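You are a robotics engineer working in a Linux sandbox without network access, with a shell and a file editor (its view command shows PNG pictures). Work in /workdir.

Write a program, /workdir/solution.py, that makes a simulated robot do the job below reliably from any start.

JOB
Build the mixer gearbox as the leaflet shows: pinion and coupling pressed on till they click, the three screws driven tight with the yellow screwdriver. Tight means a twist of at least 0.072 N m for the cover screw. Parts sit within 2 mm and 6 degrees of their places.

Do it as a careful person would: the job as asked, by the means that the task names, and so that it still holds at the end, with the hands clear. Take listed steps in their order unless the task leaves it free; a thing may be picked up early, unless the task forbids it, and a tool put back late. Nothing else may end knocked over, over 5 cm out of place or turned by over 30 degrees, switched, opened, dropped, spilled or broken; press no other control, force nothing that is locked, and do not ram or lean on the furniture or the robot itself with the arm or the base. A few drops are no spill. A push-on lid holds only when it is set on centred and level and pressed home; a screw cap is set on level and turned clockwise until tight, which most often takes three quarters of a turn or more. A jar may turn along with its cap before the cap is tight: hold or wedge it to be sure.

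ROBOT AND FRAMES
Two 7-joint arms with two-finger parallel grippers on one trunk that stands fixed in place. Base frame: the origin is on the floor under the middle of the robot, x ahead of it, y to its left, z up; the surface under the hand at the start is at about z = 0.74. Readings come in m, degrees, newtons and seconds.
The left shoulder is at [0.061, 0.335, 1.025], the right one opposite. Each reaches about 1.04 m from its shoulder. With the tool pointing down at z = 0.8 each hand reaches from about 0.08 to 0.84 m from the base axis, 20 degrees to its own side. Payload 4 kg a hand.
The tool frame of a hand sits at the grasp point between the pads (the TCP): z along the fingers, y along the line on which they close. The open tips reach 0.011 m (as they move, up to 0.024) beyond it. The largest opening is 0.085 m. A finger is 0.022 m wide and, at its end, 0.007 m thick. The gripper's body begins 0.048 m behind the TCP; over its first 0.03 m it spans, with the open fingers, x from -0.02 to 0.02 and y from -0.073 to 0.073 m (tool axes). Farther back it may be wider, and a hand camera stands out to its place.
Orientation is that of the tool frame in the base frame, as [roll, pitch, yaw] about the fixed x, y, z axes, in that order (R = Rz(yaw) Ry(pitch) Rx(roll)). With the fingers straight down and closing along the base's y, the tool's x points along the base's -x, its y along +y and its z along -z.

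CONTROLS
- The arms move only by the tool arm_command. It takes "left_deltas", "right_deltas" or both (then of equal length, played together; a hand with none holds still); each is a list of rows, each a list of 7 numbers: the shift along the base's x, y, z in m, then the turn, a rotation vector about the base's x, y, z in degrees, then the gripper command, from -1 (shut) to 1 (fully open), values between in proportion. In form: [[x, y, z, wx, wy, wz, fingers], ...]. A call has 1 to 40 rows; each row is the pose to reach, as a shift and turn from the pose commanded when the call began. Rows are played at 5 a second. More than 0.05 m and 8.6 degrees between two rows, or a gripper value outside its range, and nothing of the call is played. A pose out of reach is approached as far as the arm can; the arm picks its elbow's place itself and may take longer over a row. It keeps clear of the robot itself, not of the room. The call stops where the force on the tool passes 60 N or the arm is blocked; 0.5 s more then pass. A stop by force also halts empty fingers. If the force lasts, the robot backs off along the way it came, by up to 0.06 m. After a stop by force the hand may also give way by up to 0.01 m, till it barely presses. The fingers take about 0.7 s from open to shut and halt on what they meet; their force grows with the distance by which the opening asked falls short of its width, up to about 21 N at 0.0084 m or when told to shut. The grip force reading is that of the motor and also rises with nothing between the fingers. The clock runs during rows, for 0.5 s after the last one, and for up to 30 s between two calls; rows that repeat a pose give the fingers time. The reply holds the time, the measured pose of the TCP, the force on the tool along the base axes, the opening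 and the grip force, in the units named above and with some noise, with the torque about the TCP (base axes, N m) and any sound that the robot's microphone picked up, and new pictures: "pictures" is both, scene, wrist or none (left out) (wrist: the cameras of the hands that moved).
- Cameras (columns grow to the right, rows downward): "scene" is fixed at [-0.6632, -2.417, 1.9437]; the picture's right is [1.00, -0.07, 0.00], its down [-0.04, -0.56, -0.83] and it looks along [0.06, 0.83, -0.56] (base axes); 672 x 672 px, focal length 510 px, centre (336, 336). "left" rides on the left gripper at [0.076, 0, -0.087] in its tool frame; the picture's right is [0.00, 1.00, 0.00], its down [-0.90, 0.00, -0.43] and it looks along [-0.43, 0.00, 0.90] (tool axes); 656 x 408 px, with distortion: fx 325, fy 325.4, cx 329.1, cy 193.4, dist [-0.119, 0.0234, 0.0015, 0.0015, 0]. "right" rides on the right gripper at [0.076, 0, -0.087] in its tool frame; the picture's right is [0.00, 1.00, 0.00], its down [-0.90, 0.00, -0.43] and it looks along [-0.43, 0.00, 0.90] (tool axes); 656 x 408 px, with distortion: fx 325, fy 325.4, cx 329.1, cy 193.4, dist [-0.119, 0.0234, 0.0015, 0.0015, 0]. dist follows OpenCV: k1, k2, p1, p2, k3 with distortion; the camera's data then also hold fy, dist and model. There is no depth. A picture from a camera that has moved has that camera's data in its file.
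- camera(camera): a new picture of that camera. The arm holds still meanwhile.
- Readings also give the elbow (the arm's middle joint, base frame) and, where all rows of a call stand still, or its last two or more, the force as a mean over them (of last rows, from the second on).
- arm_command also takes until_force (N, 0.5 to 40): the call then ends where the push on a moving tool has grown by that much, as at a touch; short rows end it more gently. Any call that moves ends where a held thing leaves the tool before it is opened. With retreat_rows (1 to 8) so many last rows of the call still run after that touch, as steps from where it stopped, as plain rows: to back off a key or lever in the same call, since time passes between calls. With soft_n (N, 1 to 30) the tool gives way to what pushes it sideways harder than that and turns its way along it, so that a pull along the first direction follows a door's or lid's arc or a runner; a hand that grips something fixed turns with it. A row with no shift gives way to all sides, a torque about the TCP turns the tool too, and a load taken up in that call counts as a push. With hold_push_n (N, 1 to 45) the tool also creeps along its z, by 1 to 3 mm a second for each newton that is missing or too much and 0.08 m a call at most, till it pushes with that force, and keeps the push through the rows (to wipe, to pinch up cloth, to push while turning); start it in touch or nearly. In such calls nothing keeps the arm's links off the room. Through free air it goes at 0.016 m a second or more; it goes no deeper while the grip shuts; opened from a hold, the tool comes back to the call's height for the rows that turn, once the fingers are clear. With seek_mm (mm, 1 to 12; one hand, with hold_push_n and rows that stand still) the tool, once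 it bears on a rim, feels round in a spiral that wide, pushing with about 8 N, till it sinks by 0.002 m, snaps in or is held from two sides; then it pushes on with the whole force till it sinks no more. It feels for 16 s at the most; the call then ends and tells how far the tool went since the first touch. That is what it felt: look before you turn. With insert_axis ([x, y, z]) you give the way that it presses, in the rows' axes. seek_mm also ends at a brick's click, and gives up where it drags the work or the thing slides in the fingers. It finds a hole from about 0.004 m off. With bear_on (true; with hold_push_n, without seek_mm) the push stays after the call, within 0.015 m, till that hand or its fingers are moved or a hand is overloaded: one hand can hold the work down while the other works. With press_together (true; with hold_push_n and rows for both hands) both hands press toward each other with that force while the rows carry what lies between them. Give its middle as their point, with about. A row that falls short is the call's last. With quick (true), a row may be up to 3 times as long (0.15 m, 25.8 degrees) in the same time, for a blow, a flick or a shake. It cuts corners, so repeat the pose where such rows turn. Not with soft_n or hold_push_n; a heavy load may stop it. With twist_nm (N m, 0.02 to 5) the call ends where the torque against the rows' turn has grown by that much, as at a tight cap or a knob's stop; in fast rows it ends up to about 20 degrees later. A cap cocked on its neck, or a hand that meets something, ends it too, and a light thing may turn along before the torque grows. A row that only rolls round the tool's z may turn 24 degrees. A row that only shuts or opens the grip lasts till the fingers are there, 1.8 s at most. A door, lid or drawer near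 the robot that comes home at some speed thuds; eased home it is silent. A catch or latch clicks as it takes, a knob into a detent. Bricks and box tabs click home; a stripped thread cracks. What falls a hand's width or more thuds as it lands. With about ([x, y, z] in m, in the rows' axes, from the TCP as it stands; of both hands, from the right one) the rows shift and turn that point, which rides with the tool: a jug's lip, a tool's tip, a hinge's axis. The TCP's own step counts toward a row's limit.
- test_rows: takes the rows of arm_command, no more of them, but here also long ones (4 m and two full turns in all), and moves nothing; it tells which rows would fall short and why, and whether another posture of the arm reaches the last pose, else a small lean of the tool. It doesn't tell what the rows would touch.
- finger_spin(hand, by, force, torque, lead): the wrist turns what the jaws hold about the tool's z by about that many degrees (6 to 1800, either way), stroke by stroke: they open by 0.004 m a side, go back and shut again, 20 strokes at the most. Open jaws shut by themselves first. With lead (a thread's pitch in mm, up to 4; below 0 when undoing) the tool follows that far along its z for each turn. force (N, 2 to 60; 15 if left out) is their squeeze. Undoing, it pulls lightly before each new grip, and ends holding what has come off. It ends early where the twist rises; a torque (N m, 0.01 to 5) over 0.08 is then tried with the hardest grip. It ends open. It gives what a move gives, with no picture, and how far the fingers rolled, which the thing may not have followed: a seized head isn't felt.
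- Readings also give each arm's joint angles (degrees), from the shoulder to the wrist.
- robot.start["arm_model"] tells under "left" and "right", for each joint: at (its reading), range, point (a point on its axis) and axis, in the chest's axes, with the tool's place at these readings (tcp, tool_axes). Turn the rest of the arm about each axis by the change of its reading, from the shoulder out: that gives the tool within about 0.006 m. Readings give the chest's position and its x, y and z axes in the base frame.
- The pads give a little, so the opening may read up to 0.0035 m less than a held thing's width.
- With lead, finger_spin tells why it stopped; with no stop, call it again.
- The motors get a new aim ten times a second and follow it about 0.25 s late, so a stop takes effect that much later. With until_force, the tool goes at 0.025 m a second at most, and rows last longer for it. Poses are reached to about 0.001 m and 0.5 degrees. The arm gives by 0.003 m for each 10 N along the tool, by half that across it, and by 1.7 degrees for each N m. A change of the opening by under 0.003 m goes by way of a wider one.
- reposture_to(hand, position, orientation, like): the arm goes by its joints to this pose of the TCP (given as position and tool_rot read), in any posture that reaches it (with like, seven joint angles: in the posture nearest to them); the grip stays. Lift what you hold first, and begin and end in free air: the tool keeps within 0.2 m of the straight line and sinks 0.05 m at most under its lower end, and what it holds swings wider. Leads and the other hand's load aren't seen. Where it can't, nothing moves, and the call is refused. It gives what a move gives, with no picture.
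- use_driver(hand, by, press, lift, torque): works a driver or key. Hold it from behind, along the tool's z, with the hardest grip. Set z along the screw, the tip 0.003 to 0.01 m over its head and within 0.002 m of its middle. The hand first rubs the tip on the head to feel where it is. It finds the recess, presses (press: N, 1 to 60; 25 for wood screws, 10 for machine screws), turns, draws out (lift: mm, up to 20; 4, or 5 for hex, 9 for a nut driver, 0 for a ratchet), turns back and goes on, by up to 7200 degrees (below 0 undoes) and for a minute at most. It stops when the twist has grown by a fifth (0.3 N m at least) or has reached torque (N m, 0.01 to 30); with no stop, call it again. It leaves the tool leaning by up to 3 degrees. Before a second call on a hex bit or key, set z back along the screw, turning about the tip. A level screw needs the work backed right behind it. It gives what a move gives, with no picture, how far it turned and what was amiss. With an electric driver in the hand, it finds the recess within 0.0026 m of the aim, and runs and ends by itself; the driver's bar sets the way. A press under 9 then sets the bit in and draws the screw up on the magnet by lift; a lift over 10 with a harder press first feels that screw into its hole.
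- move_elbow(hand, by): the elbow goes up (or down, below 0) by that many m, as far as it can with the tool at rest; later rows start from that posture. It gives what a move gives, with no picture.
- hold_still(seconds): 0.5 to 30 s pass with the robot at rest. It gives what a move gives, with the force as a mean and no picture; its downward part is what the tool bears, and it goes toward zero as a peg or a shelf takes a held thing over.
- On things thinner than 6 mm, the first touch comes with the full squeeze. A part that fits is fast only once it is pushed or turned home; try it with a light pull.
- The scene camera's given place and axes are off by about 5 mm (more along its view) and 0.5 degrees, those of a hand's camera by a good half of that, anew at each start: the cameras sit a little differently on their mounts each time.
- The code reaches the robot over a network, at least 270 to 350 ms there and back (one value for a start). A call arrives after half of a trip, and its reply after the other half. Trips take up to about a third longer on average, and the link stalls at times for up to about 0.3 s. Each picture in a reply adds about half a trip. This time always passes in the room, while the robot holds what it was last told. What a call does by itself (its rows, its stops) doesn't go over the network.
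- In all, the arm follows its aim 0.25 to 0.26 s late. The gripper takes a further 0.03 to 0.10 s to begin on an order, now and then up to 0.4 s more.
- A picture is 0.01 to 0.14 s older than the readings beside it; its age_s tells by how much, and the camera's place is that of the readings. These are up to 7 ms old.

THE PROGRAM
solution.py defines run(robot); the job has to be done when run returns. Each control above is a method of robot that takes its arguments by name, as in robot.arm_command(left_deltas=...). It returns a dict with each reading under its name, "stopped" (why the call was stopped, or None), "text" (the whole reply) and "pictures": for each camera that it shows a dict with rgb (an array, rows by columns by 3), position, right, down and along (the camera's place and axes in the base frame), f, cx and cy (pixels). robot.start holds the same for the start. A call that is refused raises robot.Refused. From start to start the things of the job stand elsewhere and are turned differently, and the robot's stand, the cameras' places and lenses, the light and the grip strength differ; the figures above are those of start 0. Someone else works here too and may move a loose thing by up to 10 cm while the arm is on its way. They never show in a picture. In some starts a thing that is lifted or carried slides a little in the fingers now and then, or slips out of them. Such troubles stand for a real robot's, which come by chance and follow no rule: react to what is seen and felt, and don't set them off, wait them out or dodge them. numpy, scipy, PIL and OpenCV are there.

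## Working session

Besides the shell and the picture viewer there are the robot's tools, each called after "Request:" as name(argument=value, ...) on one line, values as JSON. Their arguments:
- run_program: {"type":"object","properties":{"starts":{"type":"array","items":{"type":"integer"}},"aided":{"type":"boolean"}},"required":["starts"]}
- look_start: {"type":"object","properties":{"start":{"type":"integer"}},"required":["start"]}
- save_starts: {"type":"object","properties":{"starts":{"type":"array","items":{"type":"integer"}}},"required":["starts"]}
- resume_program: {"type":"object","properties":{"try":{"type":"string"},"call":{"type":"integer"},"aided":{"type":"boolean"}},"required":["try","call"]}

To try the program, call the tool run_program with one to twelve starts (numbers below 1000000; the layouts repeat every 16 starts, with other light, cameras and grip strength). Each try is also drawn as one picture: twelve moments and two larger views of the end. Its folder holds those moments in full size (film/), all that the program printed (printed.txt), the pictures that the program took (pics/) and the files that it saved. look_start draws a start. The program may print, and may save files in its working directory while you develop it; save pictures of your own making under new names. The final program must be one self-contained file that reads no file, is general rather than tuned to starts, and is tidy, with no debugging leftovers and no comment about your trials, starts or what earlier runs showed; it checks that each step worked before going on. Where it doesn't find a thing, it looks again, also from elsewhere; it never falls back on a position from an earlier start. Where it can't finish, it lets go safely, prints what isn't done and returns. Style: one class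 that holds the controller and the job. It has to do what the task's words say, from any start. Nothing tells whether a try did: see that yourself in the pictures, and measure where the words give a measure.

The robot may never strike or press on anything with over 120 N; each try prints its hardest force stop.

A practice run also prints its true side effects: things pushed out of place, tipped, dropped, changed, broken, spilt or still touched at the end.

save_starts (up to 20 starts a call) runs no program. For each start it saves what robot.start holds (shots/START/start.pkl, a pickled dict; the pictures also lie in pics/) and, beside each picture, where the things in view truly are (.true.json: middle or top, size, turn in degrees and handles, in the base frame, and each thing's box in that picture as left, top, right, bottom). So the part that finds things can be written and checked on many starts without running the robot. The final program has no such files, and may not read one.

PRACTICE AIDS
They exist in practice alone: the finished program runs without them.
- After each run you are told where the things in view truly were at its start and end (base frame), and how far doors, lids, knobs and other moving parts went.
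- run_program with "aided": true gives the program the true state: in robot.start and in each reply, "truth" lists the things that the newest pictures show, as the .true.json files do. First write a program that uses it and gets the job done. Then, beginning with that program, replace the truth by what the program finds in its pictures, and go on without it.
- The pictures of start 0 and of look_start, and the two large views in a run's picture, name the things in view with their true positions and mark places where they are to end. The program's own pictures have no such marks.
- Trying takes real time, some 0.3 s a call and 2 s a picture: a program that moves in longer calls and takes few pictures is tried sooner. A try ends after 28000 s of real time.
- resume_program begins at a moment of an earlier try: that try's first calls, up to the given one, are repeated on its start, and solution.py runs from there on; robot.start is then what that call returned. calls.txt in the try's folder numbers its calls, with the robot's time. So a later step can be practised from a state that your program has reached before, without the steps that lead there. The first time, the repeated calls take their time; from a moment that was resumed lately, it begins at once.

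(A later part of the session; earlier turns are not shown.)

```bash
cd /workdir; cat src/a_*.py src/b_*.py
```

```text
"""Builds the mixer gearbox: finds the parts with the hand cameras, mounts them in the leaflet's order and
drives the cover screws with the yellow screwdriver.

Lengths are in m unless a name or comment says mm; angles are in degrees.
A hand pose is [x, y, z, heading, lean]: the jaws close along a level line, the heading turns the hand about
the vertical (0: camera on the robot's side) and the lean swings the fingers towards the camera's side.
"""
from collections import Counter
from dataclasses import dataclass, replace
from functools import cached_property, lru_cache, partial
from itertools import product

import cv2
import numpy as np
from scipy.ndimage import maximum_filter
from scipy.optimize import least_squares, linear_sum_assignment
from scipy.spatial.transform import Rotation

MM = 0.001
UP = np.array([0.0, 0.0, 1.0])
HANDS = ('left', 'right')
SIDE = {'left': 1, 'right': -1}

# The robot.
UPPER_ARM, FOREARM, WRIST_TO_TCP = 0.4208, 0.3143, 0.3095
CAMERA_PLACE = np.array([0.076, 0.0, -0.087])
CAMERA_ALONG = np.array([-0.43, 0.0, 0.903])
FULLY_OPEN = 0.085
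USUAL = (0, False)  # a posture: the elbow's outward swing, and whether the wrist is flipped
SWING = 0.06  # extra height for a change of posture, during which the hand may sink
PARKED = {hand: np.array([0.4, 0.55 * SIDE[hand], 1.0]) for hand in HANDS}
MIDWAY = {hand: np.array([0.52, 0.27 * SIDE[hand], 0.97]) for hand in HANDS}
ARM_HIGH = (-20, 14, -20, 72)  # the first four joints' angles at which the hand can swing round freely


class Trouble(Exception):
    """A step did not work."""


class Missing(Trouble):
    """A thing is nowhere to be seen."""


class Crowded(Trouble):
    """There is no way to grip a thing where it lies."""


# ---------------------------------------------------------------- geometry and kinematics

def unit(v):
    return v / np.linalg.norm(v, axis=-1, keepdims=True)


def turn(axis, angle):
    return Rotation.from_rotvec(unit(np.asarray(axis, float)) * angle, degrees=True).as_matrix()


def dot(a, b):
    return (a * b).sum(-1)


def ramp(value, zero, one):
    return np.clip((value - zero) / (one - zero), 0, 1)


def level(angle):
    """The level unit vector of this bearing."""
    angle = np.radians(angle)
    return np.stack([np.cos(angle), np.sin(angle), 0 * angle], -1)


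def bearing(v):
    return np.degrees(np.arctan2(v[..., 1], v[..., 0]))


def wrap(angle):
    return (angle + 180) % 360 - 180


def tool_axes(heading, lean):
    out, swing = level(heading), level(lean)
    c, s = swing[..., :1], swing[..., 1:2]
    return np.stack([s * UP - c * out, level(heading + 90), -c * UP - s * out], -1)


def shoulder(hand):
    return np.array([0.06, 0.335 * SIDE[hand], 1.025])


def hand_pose(hand, position, heading, lean, flipped=False):
    """A pose whose heading is counted so that the wrist never has to pass the end of its range."""
    end = bearing(position - shoulder(hand)) - 180 * flipped
    heading = end + (heading - end) % 360
    return np.stack(np.broadcast_arrays(*np.moveaxis(position, -1, 0), heading, lean), -1)


def raised(pose, by):
    return pose + np.multiply.outer(by, [0, 0, 1, 0, 0])


def swung(pose, centre, angle):
    """The pose turned about the vertical through the centre."""
    return np.array([*centre + turn(UP, angle) @ (pose[:3] - centre), pose[3] + angle, pose[4]])


def wrist_of(pose):
    return pose[..., :3] - WRIST_TO_TCP * tool_axes(pose[..., 3], pose[..., 4])[..., 2]


def elbow_frame(hand, wrist):
    line = unit(wrist - shoulder(hand))
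    up = unit(UP - line * line[..., 2:])
    return line, up, SIDE[hand] * np.cross(up, line)


def joint_angles(hand, pose, swivel, flipped):
    """Joint angles and elbow for poses, with the elbow swung outward by swivel and the wrist flipped or not."""
    def angle(a, b, about):
        return np.degrees(np.arctan2(dot(np.cross(a, b), about), dot(a, b)))

    axes, wrist, side = tool_axes(pose[..., 3], pose[..., 4]), wrist_of(pose), SIDE[hand]
    span = np.linalg.norm(wrist - shoulder(hand), axis=-1, keepdims=True)
    along = np.minimum((UPPER_ARM ** 2 - FOREARM ** 2 + span ** 2) / (2 * span), UPPER_ARM - 1e-6)
    line, up, out = elbow_frame(hand, wrist)
    c, s, _ = level(swivel)
    elbow = shoulder(hand) + along * line + np.sqrt(UPPER_ARM ** 2 - along ** 2) * (c * up + s * out)
    upper, fore = unit(elbow - shoulder(hand)), unit(wrist - elbow)
    axis4, axis6 = unit(np.cross(upper, fore)), unit(np.cross(fore, axes[..., 2])) * (-1 if flipped else 1)
    return np.stack([-side * bearing(upper), np.degrees(np.arccos(upper[..., 2])),
                     side * angle(np.cross(UP, upper), axis4, upper), angle(upper, fore, axis4),
                     side * angle(axis4, axis6, fore), angle(fore, axes[..., 2], axis6),
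                     side * angle(axis6, -axes[..., 1], axes[..., 2])], -1), elbow


def hand_frame(hand, q):
    """The TCP and the tool's rotation at these joint angles."""
    side = SIDE[hand]
    upper = Rotation.from_euler('ZY', [-side * q[0], q[1]], degrees=True)
    fore = upper * Rotation.from_euler('ZY', [side * q[2], q[3]], degrees=True)
    tool = fore * Rotation.from_euler('ZYZ', [side * q[4], q[5], side * q[6] + 180], degrees=True)
    return shoulder(hand) + upper.apply(UPPER_ARM * UP) + fore.apply(FOREARM * UP) + tool.apply(WRIST_TO_TCP * UP), tool


def ease(hand, pose, posture=USUAL):
    """By about how many degrees the joints stay within their working ranges; below 0 the pose is out of reach."""
    (q, elbow), wrist = joint_angles(hand, pose, *posture), wrist_of(pose)
    return np.min([2 * (q[..., 1] - 11), q[..., 3] - 20, 2 * (138 - q[..., 3]), 165 - abs(q[..., 4]),
                   2 * (112 - abs(q[..., 5])), abs(q[..., 5]) - 10, 150 - abs(q[..., 6]), 300 * (elbow[..., 2] - 0.97),
                   500 * (wrist[..., 2] - 0.84), 300 * (np.hypot(wrist[..., 0], wrist[..., 1]) - 0.25)], axis=0)


def viewpoint(hand, target, distance, facing, lean, floor=0.92):
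    """The reachable pose nearest to the one from which the camera looks at the target from this distance."""
    radial = bearing(target - shoulder(hand))
    leans, shifts = (values.ravel() for values in np.meshgrid(lean + np.arange(-30, 11, 5), np.arange(-0.3, 0.2, 0.01)))
    positions = target - tool_axes(radial + facing + 0 * leans, leans) @ (distance * CAMERA_ALONG + CAMERA_PLACE)
    positions[:, 2] = np.maximum(positions[:, 2], floor)
    poses = hand_pose(hand, positions + np.outer(shifts, level(radial)), radial + facing, leans)
    return poses[np.argmin(300 * abs(shifts) + abs(leans - lean) + 1000 * (ease(hand, poses) < 3))]


def finger_tip(opening):
    """How far the fingertips reach beyond the TCP."""
    link = 0.05715
    sine = np.sin(np.radians(-5.9)) + opening / (2 * link)
    return 0.011 + link * (np.sqrt(1 - sine ** 2) - np.cos(np.radians(39.9)))


def finger_boxes(opening):
    """The corners of boxes, in tool axes, that hold the two fingers with their links."""
    inner, tip = opening / 2 / MM, finger_tip(opening) / MM
    knuckle = -62 - 0.3 * opening / MM
    sections = [(11, [(inner, tip), (inner + 7.5, tip), (inner + 7.5, tip - 38), (inner, tip - 38)]),
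                (11, [(inner + 7, tip - 5), (inner + 13.5, tip - 8), (inner + 13.5, tip - 38), (inner + 7, tip - 38)]),
                (14, [(inner + 2, tip - 38), (inner + 27, tip - 38), (inner + 33, tip - 46), (inner + 2, tip - 52)]),
                (8, [(inner + 20, tip - 42), (inner + 33, tip - 44), (64 + inner / 5, knuckle), (50, knuckle - 12)]),
                (20, [(inner + 2, tip - 43), (inner + 15, tip - 43), (24, -72), (5, -72)])]
    return [np.array([(x, side * y, z) for x in (-half, half) for y, z in corners]) * MM
            for half, corners in sections for side in (-1, 1)]


# ---------------------------------------------------------------- pictures

BOARD_COLOUR = np.log([95.0, 130.0, 109.0])


def lookup(image, pixels):
    """The image's values at these pixel positions, interpolated; zero outside of it."""
    flat = pixels.reshape(-1, 2).astype(np.float32)
    padded = np.resize(flat, ((len(flat) // 512 + 1) * 512, 2)).reshape(-1, 512, 2)
    values = cv2.remap(image, padded, None, cv2.INTER_LINEAR)
    return values.reshape(-1, *image.shape[2:])[:len(flat)].reshape(pixels.shape[:-1] + image.shape[2:])


def level_grid(centre, yaw, half_sizes, step):
    a, b = (np.arange(-round(half / step), round(half / step) + 1) * step for half in half_sizes)
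    return centre + a[:, None, None] * level(yaw) + b[None, :, None] * level(yaw + 90)


class View:
    """A picture with its camera. mount is the camera's shift and turn on its mount, shared by its views."""

    def __init__(self, picture, mount, opening=None):
        self.mount = mount
        self.given_place = np.array(picture['position'], float)
        self.given_axes = Rotation.from_matrix(
            np.column_stack([picture['right'], picture['down'], picture['along']])).as_matrix()
        self.focal = np.array([picture['f'], picture.get('fy', picture['f'])])
        self.centre = np.array([picture['cx'], picture['cy']])
        self.distortion = np.array(picture.get('dist', [0.0] * 5), float)
        self.rgb = np.ascontiguousarray(picture['rgb'])
        self.clear = np.ones(self.rgb.shape[:2], np.float32)
        self.seams, self.tensors = np.zeros((*self.clear.shape, 2), np.float32), {}
        if opening is not None:
            self.mask_fingers(opening)
        logs = np.log(self.rgb[::4, ::4][self.clear[::4, ::4] > 0] + 4.0)
        board = logs[(logs[:, 1] - (logs[:, 0] + logs[:, 2]) / 2 > 0.22) & (logs[:, 1] > 3.9)]
        self.balance = BOARD_COLOUR - np.median(board, axis=0) if len(board) > 300 else np.zeros(3)

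    @property
    def place(self):
        return self.given_place + self.given_axes @ self.mount[:3]

    @property
    def axes(self):
        return self.given_axes @ cv2.Rodrigues(self.mount[3:].copy())[0]

    def distort(self, local):
        depth = np.maximum(local[..., 2], 1e-3)
        x, y = local[..., 0] / depth, local[..., 1] / depth
        k1, k2, p1, p2, k3 = self.distortion
        r2 = np.minimum(x * x + y * y, 4.0)
        gain = 1 + r2 * (k1 + r2 * (k2 + r2 * k3))
        return np.stack([x * gain + 2 * p1 * x * y + p2 * (r2 + 2 * x * x),
                         y * gain + 2 * p2 * x * y + p1 * (r2 + 2 * y * y)], -1) * self.focal + self.centre

    def project(self, points):
        return self.distort((points - self.place) @ self.axes)

    def ray(self, pixel):
        matrix = np.array([[self.focal[0], 0, self.centre[0]], [0, self.focal[1], self.centre[1]], [0, 0, 1]])
        x, y = cv2.undistortPoints(np.array([[pixel]], float), matrix, self.distortion).ravel()
        return unit(self.axes @ [x, y, 1])

    def scale(self, point):
        """Pixels per m at this point."""
        return self.focal[0] / np.linalg.norm(point - self.place)

    def sees(self, points):
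        return lookup(self.clear, self.project(np.asarray(points))) > 0.99

    def mask_fingers(self, opening):
        down = np.cross(CAMERA_ALONG, [0, -1, 0])
        camera = np.column_stack([[0, 1, 0], -down, CAMERA_ALONG])
        for box in finger_boxes(opening):
            pixels = self.distort((box - CAMERA_PLACE - camera @ self.mount[:3]) @ camera)
            cv2.fillConvexPoly(self.clear, cv2.convexHull(pixels.astype(np.int32)), 0)
        self.clear[-25:] = 0
        self.clear = cv2.erode(self.clear, np.ones((9, 9)), borderValue=0)

    def overlook(self, lines):
        """Has the edges along these lines in the room count for nothing."""
        for start, end in lines:
            points = np.linspace(start, end, 80)
            pixels, seen = self.project(points), self.sees(points)
            for i in np.flatnonzero(seen[:-1] | seen[1:]):
                normal = unit(pixels[i + 1] - pixels[i])[::-1] * [1, -1]
                cv2.line(self.seams, *np.round(pixels[i:i + 2]).astype(int).tolist(), normal.tolist(),
                         round(2 * MM * self.scale(points[i])) + 3)

    def counts(self, pixels, normals):
        return abs(dot(lookup(self.seams, pixels), normals)) < 0.9

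    @cached_property
    def tones(self):
        """Lightness, greenness and warmth per pixel; the board has 0, 0.25 and -0.14, grey things 0 and 0."""
        red, green, blue = cv2.split((np.log(self.rgb + np.float32(4)) + self.balance).astype(np.float32))
        return cv2.merge([(red + green + blue) / 3 - float(BOARD_COLOUR.mean()), green - (red + blue) / 2, red - blue])

    def colour(self, name):
        """How much each pixel looks like this material, from 0 to 1."""
        light, green, warm = cv2.split(cv2.GaussianBlur(self.tones, (0, 0), 0.8))
        ramps = {'blue': [(warm, -0.3, -0.5)],
                 'brass': [(warm, 0.25, 0.5), (green, 0.0, 0.12)],
                 'red': [(green, -0.05, -0.11), (warm, 0.1, 0.2)],
                 'white': [(warm + green, 0.04, 0.075), (warm, 0.24, 0.18), (green, 0.13, 0.07), (light, -0.1, 0.15)],
                 'black': [(green, 0.11, 0.06), (abs(warm), 0.2, 0.13), (light, 0.05, -0.1)],
                 'slate': [(green, 0.11, 0.06), (abs(warm + 0.08), 0.07, 0.03), (light, 0.3, 0.15)],
                 'pale': [(abs(green - 0.1), 0.06, 0.03), (abs(warm), 0.15, 0.1), (light, -0.15, 0.05)],
                 'steel': [(warm + green, 0.1, -0.02), (abs(warm), 0.3, 0.2)]}[name]
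        return np.prod([ramp(*terms) for terms in ramps], axis=0).astype(np.float32)

    def tensor(self, blur):
        """The products xx, xy and yy of the colour gradient, scaled so that a step of 1 gives 1."""
        blur = 0.7 * 1.4 ** max(0, round(np.log(blur / 0.7) / np.log(1.4)))
        if blur not in self.tensors:
            smooth = cv2.GaussianBlur(self.tones * np.float32([1, 1.5, 0.7]), (0, 0), blur)
            gx, gy = (cv2.Scharr(smooth, -1, *d, scale=2.5 * np.hypot(blur, 1.0) / 32) for d in ((1, 0), (0, 1)))
            self.tensors[blur] = cv2.merge([(gx * gx).sum(2), (gx * gy).sum(2), (gy * gy).sum(2)])
        return self.tensors[blur]


def find_board(views, height, size):
    """Centre and bearing of the green board's short side."""
    step = 0.004
    grid = level_grid(np.array([0.6, 0.0, height]), 0, (0.5, 0.75), step)
    green = np.zeros(grid.shape[:2], np.uint8)
    for view in views:
        green |= view.sees(grid) & (lookup(view.tones[..., 1], view.project(grid)) > 0.13)
    green = cv2.morphologyEx(green, cv2.MORPH_OPEN, np.ones((3, 3))).astype(np.float32)
    best = (0, None, None)
    for yaw in sorted(range(-30, 31, 2), key=abs):
        offsets = level_grid(np.zeros(3), 0, (0.42, 0.42), step)
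        inside = (np.abs(offsets @ level(yaw)) < size[0] / 2) & (np.abs(offsets @ level(yaw + 90)) < size[1] / 2)
        cover = cv2.filter2D(green, -1, inside.astype(np.float32) / inside.sum(), borderType=cv2.BORDER_CONSTANT)
        if cover.max() > best[0] + 0.002:
            best = (cover.max(), grid[cover > cover.max() - 0.001].mean(0), yaw)
    return best[1:] if best[0] > 0.4 else None


def find_holes(view, holes, radius, search):
    """Pixels of dark round holes that lie within search of the given points, all by about the same shift."""
    step = 0.4 * MM
    span = round(1.75 * radius / step)
    distance = np.hypot(*np.mgrid[-span:span + 1, -span:span + 1]) * step
    disc, ring = (distance < radius).astype(np.float32), ((distance > radius) & (distance < 1.75 * radius)).astype(np.float32)
    lightness = np.exp(view.tones[..., 0] - 0.3)
    grids = [level_grid(hole, 0, (search + 3 * radius,) * 2, step) for hole in holes]
    contrasts = []
    for grid in grids:
        patch = lookup(lightness, view.project(grid))
        mean = cv2.filter2D(patch, -1, ring / ring.sum())
        spread = np.sqrt(np.maximum(cv2.filter2D(patch * patch, -1, ring / ring.sum()) - mean * mean, 0))
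        clear = cv2.erode(view.sees(grid).astype(np.uint8), np.ones((2 * span + 1,) * 2), borderValue=0)
        contrast = mean - cv2.filter2D(patch, -1, disc / disc.sum())
        contrasts.append((contrast * clear, np.clip(contrast - spread, 0, 0.3) * clear))
    total = sum(cv2.dilate(even, np.ones((9, 9))) for _, even in contrasts)
    i, j = np.unravel_index(cv2.blur(total, (5, 5)).argmax(), total.shape)
    found = {}
    for index, (grid, (contrast, even)) in enumerate(zip(grids, contrasts)):
        window = np.s_[max(i - 8, 0):i + 9, max(j - 8, 0):j + 9]
        if even[window].max() > 0.1:
            weight = np.maximum(contrast[window] - 0.75 * contrast[window].max(), 0)
            found[index] = view.project((grid[window] * weight[..., None]).sum((0, 1)) / weight.sum())
    return found


def find_bit(view, near, search):
    """The pixel, within search of near, at which the held screwdriver's black bit joins its shaft; or None."""
    offsets = np.arange(-search - 8, search + 8, 0.25)
    pixels = near + np.stack(np.meshgrid(offsets, offsets), -1)
    light = np.minimum(np.exp(lookup(view.tones[..., 0], pixels)), 0.65)

    def mean(right, down, width, height):
        return np.roll(cv2.blur(light, (4 * width + 1, 4 * height + 1)), (-round(4 * down), -round(4 * right)), (0, 1))

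    contrast = (mean(-5.5, -2, 2, 4) + mean(5.5, -2, 2, 4) + 2 * mean(0, 1.5, 8, 3)) / 4 - mean(0, -2, 9, 4)
    contrast *= np.linalg.norm(pixels - near, axis=-1) < search
    weight = np.maximum(contrast - 0.9 * contrast.max(), 0)
    weight *= np.linalg.norm(pixels - pixels.reshape(-1, 2)[contrast.argmax()], axis=-1) < 3
    return (pixels * weight[..., None]).sum((0, 1)) / weight.sum() if contrast.max() > 0.06 else None
```

```bash
cd /workdir; cat src/c_*.py src/d_*.py
```

```text
# ---------------------------------------------------------------- shapes and how they are fitted to pictures

def disc(radius, x=0.0, y=0.0):
    angles = np.linspace(0, 2 * np.pi, int(np.clip(3 * radius, 16, 48)), endpoint=False)
    return np.column_stack([x + radius * np.cos(angles), y + radius * np.sin(angles)])


def rectangle(x0, x1, y0, y1):
    return np.array([(x0, y0), (x1, y0), (x1, y1), (x0, y1)], float)


def rounded_triangle(reach, radius):
    lobes = [[reach * level(lobe)[:2] + radius * level(lobe + a)[:2] for a in range(-60, 61, 15)] for lobe in (0, 120, 240)]
    return np.concatenate(lobes)


class Shape:
    """Convex prisms (outline, low, high) and round marks on their ends (x, y, z, radius, facing), in mm.

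    The origin is the middle of the underside. holds are the bands of height at which it may be gripped, flats the
    bearings along which the jaws must close unless it is round, tilts the angles at which it may come to rest and
    steady the tilt from which it rights itself. grain is the size of detail that a fit should smooth over."""

    def __init__(self, name, colour, prisms, marks=(), holds=(), flats=(), tilts=(), steady=0, grain=0.4, spacing=2.0):
        self.name, self.colour, self.flats, self.tilts, self.steady = name, colour, flats, tilts, steady
        self.holds, self.grain = np.array(holds) * MM, grain * MM
        self.prisms = [(outline * MM, low * MM, high * MM) for outline, low, high in prisms]
        self.corners = np.array([(*xy, z) for outline, *ends in self.prisms for xy in outline for z in ends])
        self.height = self.corners[:, 2].max()
        self.radius = np.hypot(*self.corners[:, :2].T).max()
        self.extent = np.hypot(self.radius, self.height / 2)
        faces, samples = [], []

        def edge(start, end, first, second, sharp):
            count = max(1, round(np.linalg.norm(end - start) / (spacing * MM)))
            samples.extend([*(start + (end - start) * (i + 0.5) / count), *((end - start) / count), *first, *second, sharp]
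                           for i in range(count))

        for outline, low, high in self.prisms:
            ring = np.column_stack([outline, np.zeros(len(outline))])
            following = np.roll(ring, -1, axis=0)
            normals = unit(np.cross(following - ring, UP))
            for a, b, normal, before in zip(ring, following, normals, np.roll(normals, 1, axis=0)):
                edge(a + low * UP, b + low * UP, normal, -UP, True)
                edge(a + high * UP, b + high * UP, normal, UP, True)
                edge(a + low * UP, a + high * UP, normal, before, normal @ before < 0.5)
            faces.append((np.vstack([normals, UP, -UP]), np.r_[(normals * ring).sum(1), high, -low] - 0.15 * MM))
        for x, y, z, radius, facing in marks:
            ring = np.insert(disc(radius, x, y), 2, z, axis=1) * MM
            for a, b in zip(ring, np.roll(ring, -1, axis=0)):
                edge(a, b, facing * UP, facing * UP, True)
        samples = np.array(samples)
        self.points, self.tangents, self.first, self.second = (samples[:, i:i + 3] for i in (0, 3, 6, 9))
        self.sharp = samples[:, 12] > 0
        self.normals, self.limits = (np.concatenate(part) for part in zip(*faces))
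        self.starts = np.cumsum([0] + [len(limits) for _, limits in faces[:-1]])

    def entries(self, points, ways):
        """At which share of these ways from the points each prism is entered; infinite where it is missed."""
        slope = ways @ self.normals.T + 1e-12
        share = (self.limits - points @ self.normals.T) / slope
        enter = np.maximum.reduceat(np.where(slope < 0, share, 0), self.starts, axis=-1)
        return np.where(enter < np.minimum.reduceat(np.where(slope > 0, share, 1), self.starts, axis=-1), enter, np.inf)

    def hides(self, points, eye):
        return np.isfinite(self.entries(points, eye - points)).any(-1)

    def edges(self, eye):
        """The points, with their tangents, of the edges that an eye in the shape's frame sees."""
        first, second = (((eye - self.points) * normals).sum(1) > 0 for normals in (self.first, self.second))
        shown = np.flatnonzero(np.where(self.sharp, first | second, first ^ second))
        shown = shown[~self.hides(self.points[shown], eye)]
        return self.points[shown], self.tangents[shown]


@dataclass(eq=False)
class Thing:
    """A shape at a place. slack is how unsure its height (m) and its tilt (degrees) are."""
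    shape: Shape
    foot: np.ndarray
    axes: np.ndarray
    slack: tuple = (0.01 * MM, 0.01)
    match: float = 0.0
    evidence: float = 0.0

    @property
    def axis(self):
        return self.axes[:, 2]

    @property
    def tilt(self):
        return np.degrees(np.arccos(np.clip(self.axis[2], -1, 1)))

    @property
    def middle(self):
        return self.foot + self.axis * self.shape.height / 2

    def placed(self, points):
        return self.foot + np.asarray(points) @ self.axes.T

    def local(self, points):
        return (np.asarray(points) - self.foot) @ self.axes

    def moved(self, shift, rotation=np.eye(3)):
        return replace(self, foot=self.middle + shift + rotation @ (self.foot - self.middle), axes=rotation @ self.axes)

    def outline(self, view, blockers=()):
        """Its visible edge points in the room and in the picture, with their normals and lengths in pixels."""
        points, tangents = self.shape.edges(self.local(view.place))
        points, tangents = self.placed(points), tangents @ self.axes.T
        shown = view.sees(points)
        sight = unit(view.place - self.middle)
        for other in blockers:
            offset = other.middle - self.middle
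            if np.linalg.norm(offset - sight * max(offset @ sight, 0)) < self.shape.extent + other.shape.extent:
                shown &= ~other.shape.hides(other.local(points), other.local(view.place))
        points, pixels = points[shown], view.project(points[shown])
        steps = view.project(points + tangents[shown]) - pixels
        lengths = np.linalg.norm(steps, axis=1) + 1e-9
        normals = steps[:, ::-1] * [1, -1] / lengths[:, None]
        return points, pixels, normals, lengths * np.maximum(view.counts(pixels, normals), 0.3)


def edge_energy(view, thing, pixels, normals, blur=0.0):
    """The squared gradient across an edge less that along it, and its share of the whole gradient."""
    tensor = lookup(view.tensor(max(blur, thing.shape.grain) * view.scale(thing.middle)), pixels)
    x, y = normals[..., 0], normals[..., 1]
    across = ((x * x - y * y) * (tensor[..., 0] - tensor[..., 2]) + 4 * x * y * tensor[..., 1]) * view.counts(pixels, normals)
    return across, across / (tensor[..., 0] + tensor[..., 2] + 0.07 ** 2)


def nearest_edges(view, thing, pixels, normals, width):
    """How many pixels along each normal the best edge within about width lies, and how good an edge it is."""
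    offsets = np.arange(-round(4 * width) - 1, round(4 * width) + 2) * 0.5
    across, share = edge_energy(view, thing, pixels[:, None] + normals[:, None] * offsets[:, None], normals[:, None])
    strength = np.sqrt(np.maximum(across, 0))
    before, at, after = strength[:, :-2], strength[:, 1:-1], strength[:, 2:]
    misses = offsets[1:-1] + np.clip(0.25 * (before - after) / np.minimum(before - 2 * at + after, -1e-9), -0.5, 0.5)
    rating = ((at >= before) & (at > after)) * share[:, 1:-1] * (at + 0.1) / (at + 0.15) * np.exp(-0.5 * (misses / width) ** 2)
    best = np.arange(len(pixels)), rating.argmax(1)
    return misses[best], rating[best]


def rated(thing, views, blockers=()):
    """The thing with the share of its edges that the pictures show (match) and the weight of that (evidence)."""
    agreement = length = 0.0
    for view in views:
        _, pixels, normals, lengths = thing.outline(view, blockers)
        if len(pixels):
            width = max(0.8, 0.6 * MM * view.scale(thing.middle))
            agreement += nearest_edges(view, thing, pixels, normals, width)[1] @ lengths
            length += lengths.sum()
    return replace(thing, match=agreement / (length + 10), evidence=(agreement - 0.1 * length) / np.sqrt(length + 10))


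def slide(thing, views, shifts, blockers=(), blur=0.0):
    """The thing moved by the one of these shifts at which its edges agree best with the pictures."""
    agreement, length = np.zeros(len(shifts)), 10.0
    for view in views:
        _, pixels, normals, lengths = thing.outline(view, blockers)
        if len(pixels):
            moves = view.project(thing.middle + shifts) - view.project(thing.middle)
            agreement += edge_energy(view, thing, pixels + moves[:, None], normals, blur)[1] @ lengths
            length += lengths.sum()
    return replace(thing.moved(shifts[agreement.argmax()]), evidence=agreement.max() / np.sqrt(length))


def refine(thing, views, blockers=(), reach=2 * MM):
    """The thing with its edges drawn onto the nearest edges of the pictures, and rated."""
    stiffness = 1 / np.array([5 * MM, 5 * MM, thing.slack[0], *np.radians([thing.slack[1]] * 2), 0.3]) ** 2
    total = np.zeros(6)
    for span in reach * np.array([1, 0.8, 0.6, 0.4, 0.3]):
        matrix, vector = np.diag(stiffness), -stiffness * total
        for view in views:
            points, pixels, normals, lengths = thing.outline(view, blockers)
            if len(points):
                misses, rating = nearest_edges(view, thing, pixels, normals, max(1.0, span * view.scale(thing.middle)))
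                pull = np.stack([((view.project(points + d) - pixels) * normals).sum(1) / 1e-4 for d in np.eye(3) * 1e-4], 1)
                jacobian = np.hstack([pull, np.cross(points - thing.middle, pull)])
                weighted = jacobian * (rating * lengths / 3)[:, None]
                matrix, vector = matrix + weighted.T @ jacobian, vector + weighted.T @ misses
        step = np.linalg.solve(matrix, vector)
        total += step
        thing = thing.moved(step[:3], cv2.Rodrigues(step[3:].copy())[0])
    return rated(thing, views, blockers)


def strongest(things, count=None):
    ranked = sorted((thing for thing in things if thing), key=lambda thing: -thing.evidence)
    return ranked[:count] if count else next(iter(ranked), None)


def level_shifts(reach, step):
    shifts = level_grid(np.zeros(3), 0, (reach, reach), step).reshape(-1, 3)
    return shifts[np.linalg.norm(shifts, axis=1) <= reach + step / 2]


# ---------------------------------------------------------------- the kit

def bored(height, radius=3.1):
    return [(0, 0, 0, radius, -1), (0, 0, height, radius, 1)]


def turned(*steps):
    """The prisms of a turned part, from its radii and the heights at which they end."""
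    lows = [0] + [high for _, high in steps]
    return [(disc(radius), low, high) for (radius, high), low in zip(steps, lows)]


PINION = Shape('pinion', 'brass', turned((8, 8), (6, 18)), bored(18), holds=[(8, 18)], tilts=[95], steady=25, grain=0.7)
WHITE_GEAR = Shape('white gear', 'white', turned((21.8, 8), (8, 17.5)), bored(17.5), holds=[(0, 8), (8, 17.5)],
                   tilts=[18, 36, 145], steady=15, grain=1.1)
BLUE_GEAR = Shape('blue gear', 'blue', turned((6.5, 8.5), (23.8, 16.5), (9, 26.5)), bored(26.5),
                  holds=[(8.5, 16.5), (16.5, 26.5)], tilts=[14, 28, 45, 145], steady=8, grain=1.1)
BLACK_GEAR = Shape('black gear', 'black', turned((8.75, 17.5), (26.8, 25.5), (6, 42.5), (4, 51.5)),
                   holds=[(17.5, 25.5), (25.5, 42.5)], tilts=[18, 36, 52, 130], steady=6, grain=1.1)
LONG_BUSH = Shape('long bush', 'brass', turned((6.15, 18.5)), bored(18.5), holds=[(0, 18.5)], tilts=[90], steady=15)
SHORT_BUSH = Shape('short bush', 'brass', turned((6.15, 9.5)), bored(9.5), holds=[(0, 9.5)], tilts=[90], steady=28)
BEARING = Shape('bearing', 'red', turned((14, 10)), bored(10, 6) + bored(10, 8.5) + bored(10, 11.3), holds=[(0, 10)],
                tilts=[35, 90], steady=35)
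COUPLING = Shape('coupling', 'slate', [(disc(10.75), 0, 10), (rounded_triangle(9.2, 5.8), 10, 20.5)], bored(20.5, 4),
                 holds=[(10, 20.5)], flats=range(0, 360, 60), tilts=[90], steady=22)
SCREW = Shape('screw', 'steel', turned((2.35, 13.5), (4.1, 17.3)), [(0, 0, 17.3, 2.75, 1)], holds=[(13.5, 17.3)],
              tilts=[81], spacing=1.5)
COVER = Shape('cover', 'pale', [(rectangle(-85, 85, -44, 44), 0, 4), (rectangle(-42, 25, 15, 19.5), 4, 15.5),
                                (rectangle(-42, 25, -19.5, -15), 4, 15.5)],
              [(x, y, 4, radius, 1) for x, y, radius in
               ((-75, 0, 2.75), (-22, 0, 3.5), (10, 0, 3.5), (46, 0, 6.5), (69.5, 34, 2.75), (69.5, -34, 2.75))],
              holds=[(4, 15.5)], flats=(90, 270), spacing=4)
DRIVER = Shape('screwdriver', 'brass', turned((2.9, 14.5), (3, 102), (13, 126.5), (16, 190), (15.9, 201)), grain=0.8, spacing=3)
STUD = Shape('flat screw of the board', 'steel', turned((4.3, 1)))
BOARD = Shape('board', 'green', [(rectangle(-164, 164, -379, 379), 0, 14)], spacing=12)

BOARD_TOP = 0.754
CASE_ON_BOARD = 0.0256  # from the board's middle to the sockets for the case
SHAFTS = np.array([[-52, 0], [-22, 0], [10, 0], [46, 0]])
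POSTS = np.array([[-75, 0], [69.5, 34], [69.5, -34]])
POST_TOP = 92.5
CASE = Shape('case', 'steel', [(rectangle(-85, 85, -45, 45), 0, 54)]
             + [(disc(10, x, y), 0, 12) for x in (-82, 82) for y in (-35, 35)]
             + [(disc(3, *xy), 54, top) for xy, top in zip(SHAFTS, (69, 96, 96, 75))]
             + [(disc(6.5, *xy), 54, POST_TOP) for xy in POSTS], spacing=8)


@dataclass(frozen=True)
class Seat:
    """Where a part goes, in the case's frame (mm). entry is the top of what it slides over, match how well a picture
    must show it there, push the force for it and seeks how widely (mm) the hand feels for the way in, try by try."""
    shape: Shape
    xy: tuple
    height: float
    entry: float
    match: float
    push: float = 8
    clicks: bool = False
    seeks: tuple = (3, 4, 5)


GEAR_TRAIN = [Seat(PINION, SHAFTS[0], 56, 69, 0.28, push=25, clicks=True),
              Seat(WHITE_GEAR, SHAFTS[1], 56, 96, 0.25),
              Seat(BLUE_GEAR, SHAFTS[2], 56, 96, 0.25),
              Seat(BLACK_GEAR, SHAFTS[3], 56, 75, 0.25),
              Seat(LONG_BUSH, SHAFTS[1], 73.5, 96, 0.38),
              Seat(SHORT_BUSH, SHAFTS[2], 82.5, 96, 0.38),
              Seat(BEARING, SHAFTS[3], 82, 107.5, 0.4),
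              Seat(COVER, (0, 0), 92.5, 107.5, 0.48, push=6, seeks=(0, 3, 4, 5))]
SCREW_SEATS = [Seat(SCREW, post, 88, 96.5, 0.28, push=3) for post in POSTS]
COUPLING_SEAT = Seat(COUPLING, SHAFTS[3], 98.5, 107.5, 0.4, push=25, clicks=True)
COVER_TOP = POST_TOP + 4
SCREW_TRAVEL = 5 * MM  # from where a screw stands in its hole to where its head bears on the cover
RECESS = SCREW.height - 3 * MM  # where on a screw's axis the tip of the screwdriver comes to rest
KINDS = ((COVER,), (DRIVER,), (BLUE_GEAR,), (WHITE_GEAR,), (BLACK_GEAR,), (BEARING,),
         (PINION, LONG_BUSH, SHORT_BUSH), (COUPLING,), (SCREW,))
```

```bash
cd /workdir; cat src/e_*.py
```

```text
# ---------------------------------------------------------------- finding things

def covers(thing, points, margin):
    """Which of the points lie over or under the thing."""
    hull = cv2.convexHull(thing.placed(thing.shape.corners)[:, :2].astype(np.float32))[:, 0]
    normals = unit((np.roll(hull, -1, axis=0) - hull) @ [[0, -1], [1, 0]])
    return (points[..., :2] @ normals.T < (hull * normals).sum(1) + margin).all(-1)


def credible(thing, share=1.0):
    return thing is not None and thing.match > 0.3 * share and thing.evidence > 3.3 * share


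def sighted(thing, view, reach, blockers=()):
    """The thing where the picture shows it, no farther than about reach from where it is thought to be."""
    return refine(slide(thing, [view], level_shifts(reach, 0.75 * MM), blockers), [view], blockers)


def best_views(views, point, count):
    return sorted((view for view in views if view.sees(point)), key=lambda view: np.linalg.norm(view.place - point))[:count]


def unhidden(view, pixels, things):
    """Which of the pixels show neither the fingers nor one of these things."""
    clear = view.clear.copy()
    for thing in things:
        for outline, low, high in thing.shape.prisms:
            corners = thing.placed([(*xy, z) for xy in outline for z in (low, high)])
            cv2.fillConvexPoly(clear, cv2.convexHull(np.clip(view.project(corners), -2000, 2000).astype(np.int32)), 0)
    return lookup(cv2.erode(clear, np.ones((7, 7))), pixels) > 0.99


def specks(tones, line):
    """How much each place differs from its surroundings along a line, so that edges of that direction don't count."""
    smooth, line = cv2.GaussianBlur(tones, (0, 0), 1.0), np.ones(line)
    return (cv2.morphologyEx(smooth, cv2.MORPH_CLOSE, line) - cv2.morphologyEx(smooth, cv2.MORPH_OPEN, line)) @ [1, 2, 1]


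class Bench:
    """The board and the table, with the search for what lies on them."""
    TO_LEAFLET = 0.02

    def __init__(self, board, views):
        self.board, self.top = board, board.foot[2] + BOARD.height
        self.half = BOARD.corners[:, :2].max(0)
        corners = board.placed(BOARD.corners)
        self.edges = list(zip(corners, np.roll(corners, 2, axis=0)))
        for view in views:
            view.overlook(self.edges)
        ahead = -self.half[0] - np.arange(0.02, 0.15, MM)
        strip = board.placed(np.stack(np.broadcast_arrays(ahead[:, None], np.linspace(-0.35, 0.35, 50), 0.0), -1))
        light = sum(view.sees(strip) * np.sign(lookup(view.tones[..., 0], view.project(strip)) - 0.15) for view in views)
        self.table_edge = ahead[np.argmax(np.r_[light.sum(1)[:-1], -1] < 0)]

    def on_board(self, points, margin=0.0):
        return (np.abs(self.board.local(points)[..., :2]) < self.half + margin).all(-1)

    def on_table(self, points, margin=0.0):
        """Which points are over the table, between its front edge and the leaflet."""
        ahead = self.board.local(points)[..., 0]
        return (ahead > self.table_edge - margin) & (ahead < self.half[0] + self.TO_LEAFLET + margin)

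    def ground(self, points, margin=0.0):
        return self.top - BOARD.height * ~self.on_board(points, margin) - 0.03 * ~self.on_table(points, margin)

    def area(self, height, step):
        """A grid over the board and the table round it, at this height above them."""
        grid = level_grid(self.board.foot, bearing(self.board.axes[:, 0]), self.half + (0.06, 0.08), step)
        grid[..., 2] = self.top - BOARD.height * ~self.on_board(grid) + height
        return grid

    def spots(self, shape, views, taken, count):
        """The places whose colour and size suit the shape best, leaving out those of the things that are taken."""
        size = min(shape.radius, 0.035)
        step = max(size / 6, 1 * MM)
        grid = self.area(min(0.75 * shape.height, 0.02), step)
        total, weights = np.zeros((2, *grid.shape[:2]), np.float32)
        for view in views:
            pixels, rays = view.project(grid), grid - view.place
            backed = self.on_table(grid + rays * (self.board.foot[2] - grid[..., 2:]) / rays[..., 2:], -2 * MM)
            clear = unhidden(view, pixels, taken)
            if shape is SCREW:
                white = cv2.dilate(cv2.blur(lookup(view.colour('white'), pixels), (3, 3)), np.ones((9, 9)))
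                tones = lookup(view.tones, pixels)
                at_ends = abs(self.board.local(grid)[..., 1]) > self.half[1] - 0.015
                patch = np.minimum(np.where(at_ends, specks(tones, (19, 1)), specks(tones, (1, 19))), 0.3) * ramp(white, 0.6, 0.3)
                clear &= backed
            else:
                patch = lookup(view.colour(shape.colour), pixels) * np.where(backed, 1, 0.15).astype(np.float32)
            weight = clear * (0.3 / np.linalg.norm(rays, axis=-1)) ** 6
            total, weights = total + weight * patch, weights + weight
        response = cv2.GaussianBlur(total / (weights + 0.05), (0, 0), 0.6 * size / step)
        peaks = (response == maximum_filter(response, round(3 * size / step))) & (response > 0.04) & self.on_table(grid)
        return [grid[peaks][i] for i in np.argsort(-response[peaks])[:count] if response[peaks][i] > 0.4 * response.max()]

    def gap(self, thing, margin=0.0):
        corners = thing.placed(thing.shape.corners)
        return (corners[:, 2] - self.ground(corners, margin)).min()

    def bears(self, thing):
        """Whether the thing rests on the board or the table, neither floating nor sunk in."""
        return self.gap(thing, 3 * MM) < 4 * MM and self.gap(thing, -3 * MM) > -4 * MM and self.on_table(thing.middle, 5 * MM)

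    def grounded(self, thing, views, blockers):
        """The leaning or lying thing fitted anew so that it touches the ground."""
        for _ in range(2):
            gap = self.gap(thing, -3 * MM)
            if abs(gap) < 4 * MM:
                thing = refine(replace(thing.moved(-gap * UP), slack=(0.1 * MM, 2)), views, blockers, 1.5 * MM)
        return thing

    def locate(self, shape, spot, views, blockers=()):
        """The pose near the spot, upright, leaning or lying, in which the shape explains the pictures best."""
        if shape in (COVER, DRIVER):
            return (self.locate_cover if shape is COVER else self.locate_driver)(spot, views, blockers)
        reach = 8 * MM + 0.3 * shape.radius
        shifts = level_shifts(reach, max(1.2 * MM, 2 * shape.grain))
        levels = {self.top - BOARD.height * (not on) for on in self.on_board(spot + level_shifts(reach, reach))}
        spins = range(0, 120, 20) if shape.flats else [0]
        upright = [Thing(shape, np.array([*spot[:2], z]), turn(UP, spin)) for z in levels for spin in spins]
        fallen = []
        for tilt in shape.tilts:
            for heading in range(0, 360, 30):
                axes = turn(UP, heading) @ turn([0, 1, 0], tilt) @ turn(UP, 60)
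                thing = Thing(shape, spot - axes[:, 2] * shape.height / 2, axes, (2 * MM, 8))
                lowest = thing.placed(shape.corners)[:, 2].min()
                fallen += [thing.moved(UP * (z - lowest)) for z in levels]
        fits = []
        for guesses, favour in ((upright, 1.08), (fallen, 1.0)):
            for guess in strongest((slide(guess, views, shifts, blockers) for guess in guesses), 4):
                fit = refine(guess, views, blockers)
                if guesses is fallen:
                    fit = self.grounded(refine(slide(fit, views, shifts / 2, blockers), views, blockers), views, blockers)
                if self.bears(fit) and not any(covers(other, fit.middle, 2 * MM) for other in blockers):
                    fits.append(replace(fit, evidence=fit.evidence * (favour if guesses is upright or fit.tilt > 8 else 0.5)))
        return strongest(fits)

    def locate_cover(self, spot, views, blockers=()):
        guesses = [Thing(COVER, np.array([*spot[:2], self.top + 0.008]), turn(UP, yaw), (5 * MM, 5)) for yaw in range(0, 360, 5)]
        rough = strongest((slide(guess, views, level_shifts(0.03, 0.003), blockers, 2.5 * MM) for guess in guesses), 2)
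        tipped = [slide(guess.moved(0, turn(guess.axes[:, about], angle)), views, level_shifts(0.01, 0.002), blockers, 1.5 * MM)
                  for guess in rough for about, angle in ((0, 0), (0, -8), (0, 8), (1, -6), (1, 6))]
        return strongest(refine(refine(guess, views, blockers, 4 * MM), views, blockers) for guess in strongest(tipped, 4))

    def locate_driver(self, spot, views, blockers=()):
        guesses = [Thing(DRIVER, np.array([*spot[:2], self.top + 0.005]) - along * level(yaw),
                         turn(UP, yaw) @ turn([0, 1, 0], 86.2)) for yaw in range(0, 360, 6) for along in (0.114, 0.19)]
        rough = strongest((slide(guess, views, level_shifts(0.01, 0.0025), blockers, 2 * MM) for guess in guesses), 3)
        return strongest(refine(refine(guess, views, blockers, 5 * MM), views, blockers) for guess in rough)

    def fixture(self, screw, views, blockers):
        """Whether what looks like a screw is a piece of the board: one of its flat screws, or something white."""
        stud = self.locate(STUD, screw.middle, views, blockers)
        line = screw.placed(np.outer(np.linspace(0.1, 0.9, 6), SCREW.height * UP))
        white = np.mean([lookup(view.colour('white'), view.project(line)) for view in views])
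        return white > 0.2 or stud is not None and stud.evidence > 1.3 * screw.evidence

    def find(self, wanted, views, fixed):
        """Those of the wanted shapes that the pictures show; screws are faint, so every likely one is given."""
        found = []
        for kind in KINDS:
            shapes, taken = [shape for shape in kind if shape in wanted], fixed + found
            if not shapes:
                continue
            spots = self.spots(shapes[0], views, taken, 16 if SCREW in kind else len(shapes) + 2)
            fits = [[self.locate(shape, spot, best_views(views, spot, 3), taken) for spot in spots] for shape in shapes]
            if SCREW in kind:
                for fit in strongest((fit for fit in fits[0] if credible(fit, 0.7)), len(spots) + 1):
                    twin = any(covers(other, fit.middle, 2 * MM) for other in found)
                    if not twin and not self.fixture(fit, best_views(views, fit.middle, 3), taken):
                        found.append(fit)
            else:
                table = np.array([[fit.evidence if fit else 0 for fit in row] for row in fits]).reshape(len(shapes), -1)
                found += filter(credible, (fits[row][column] for row, column in zip(*linear_sum_assignment(-table))))
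        return found

    def clutter(self, views, things):
        """The places of the white pegs, rails and holders that are fixed to the board."""
        grid = self.area(0.009, MM)
        total, weights = np.zeros((2, *grid.shape[:2]))
        for view in views:
            pixels = view.project(grid)
            weight = unhidden(view, pixels, things) * (0.3 / np.linalg.norm(grid - view.place, axis=-1)) ** 6
            total, weights = total + weight * lookup(view.colour('white'), pixels), weights + weight
        return grid[(total > 0.3 * weights + 0.02) & self.on_board(grid, -8 * MM)]


def post_holes(case):
    return case.placed(np.insert(POSTS, 2, POST_TOP, axis=1) * MM)


def fit_case(case, views, search, mounts=()):
    """The case fitted to the holes in its posts, or None. The given camera mounts are adjusted along with it."""
    sightings = [(view, index, pixel) for view in views
                 for index, pixel in find_holes(view, post_holes(case), 2.6 * MM, search).items()]
    sure = np.r_[[search, search, 1 * MM if mounts else 0.05 * MM, 100 * search],
                 np.tile([2.5 * MM, 2.5 * MM, 4 * MM, *np.radians([0.3] * 3)], len(mounts))]

    def trial(values):
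        for mount, part in zip(mounts, (values * sure)[4:].reshape(-1, 6)):
            mount[:] = part
        return case.moved((values * sure)[:3], turn(UP, (values * sure)[3]))

    def misses(values):
        holes = post_holes(trial(values))
        return np.array([view.project(holes[index]) - pixel for view, index, pixel in sightings]).reshape(-1, 2)

    values = np.zeros(len(sure))
    for limit in (4, 1.3, 1.3):
        values = least_squares(lambda v: np.r_[misses(v).ravel() / 0.35, v], values, loss='soft_l1', f_scale=2).x
        sightings = [sighting for sighting, miss in zip(sightings, misses(values)) if np.hypot(*miss) < limit]
    enough = len(sightings) >= (18 if mounts else 3) and len({index for _, index, _ in sightings}) == 3
    return replace(trial(values), evidence=len(sightings)) if enough else None
```

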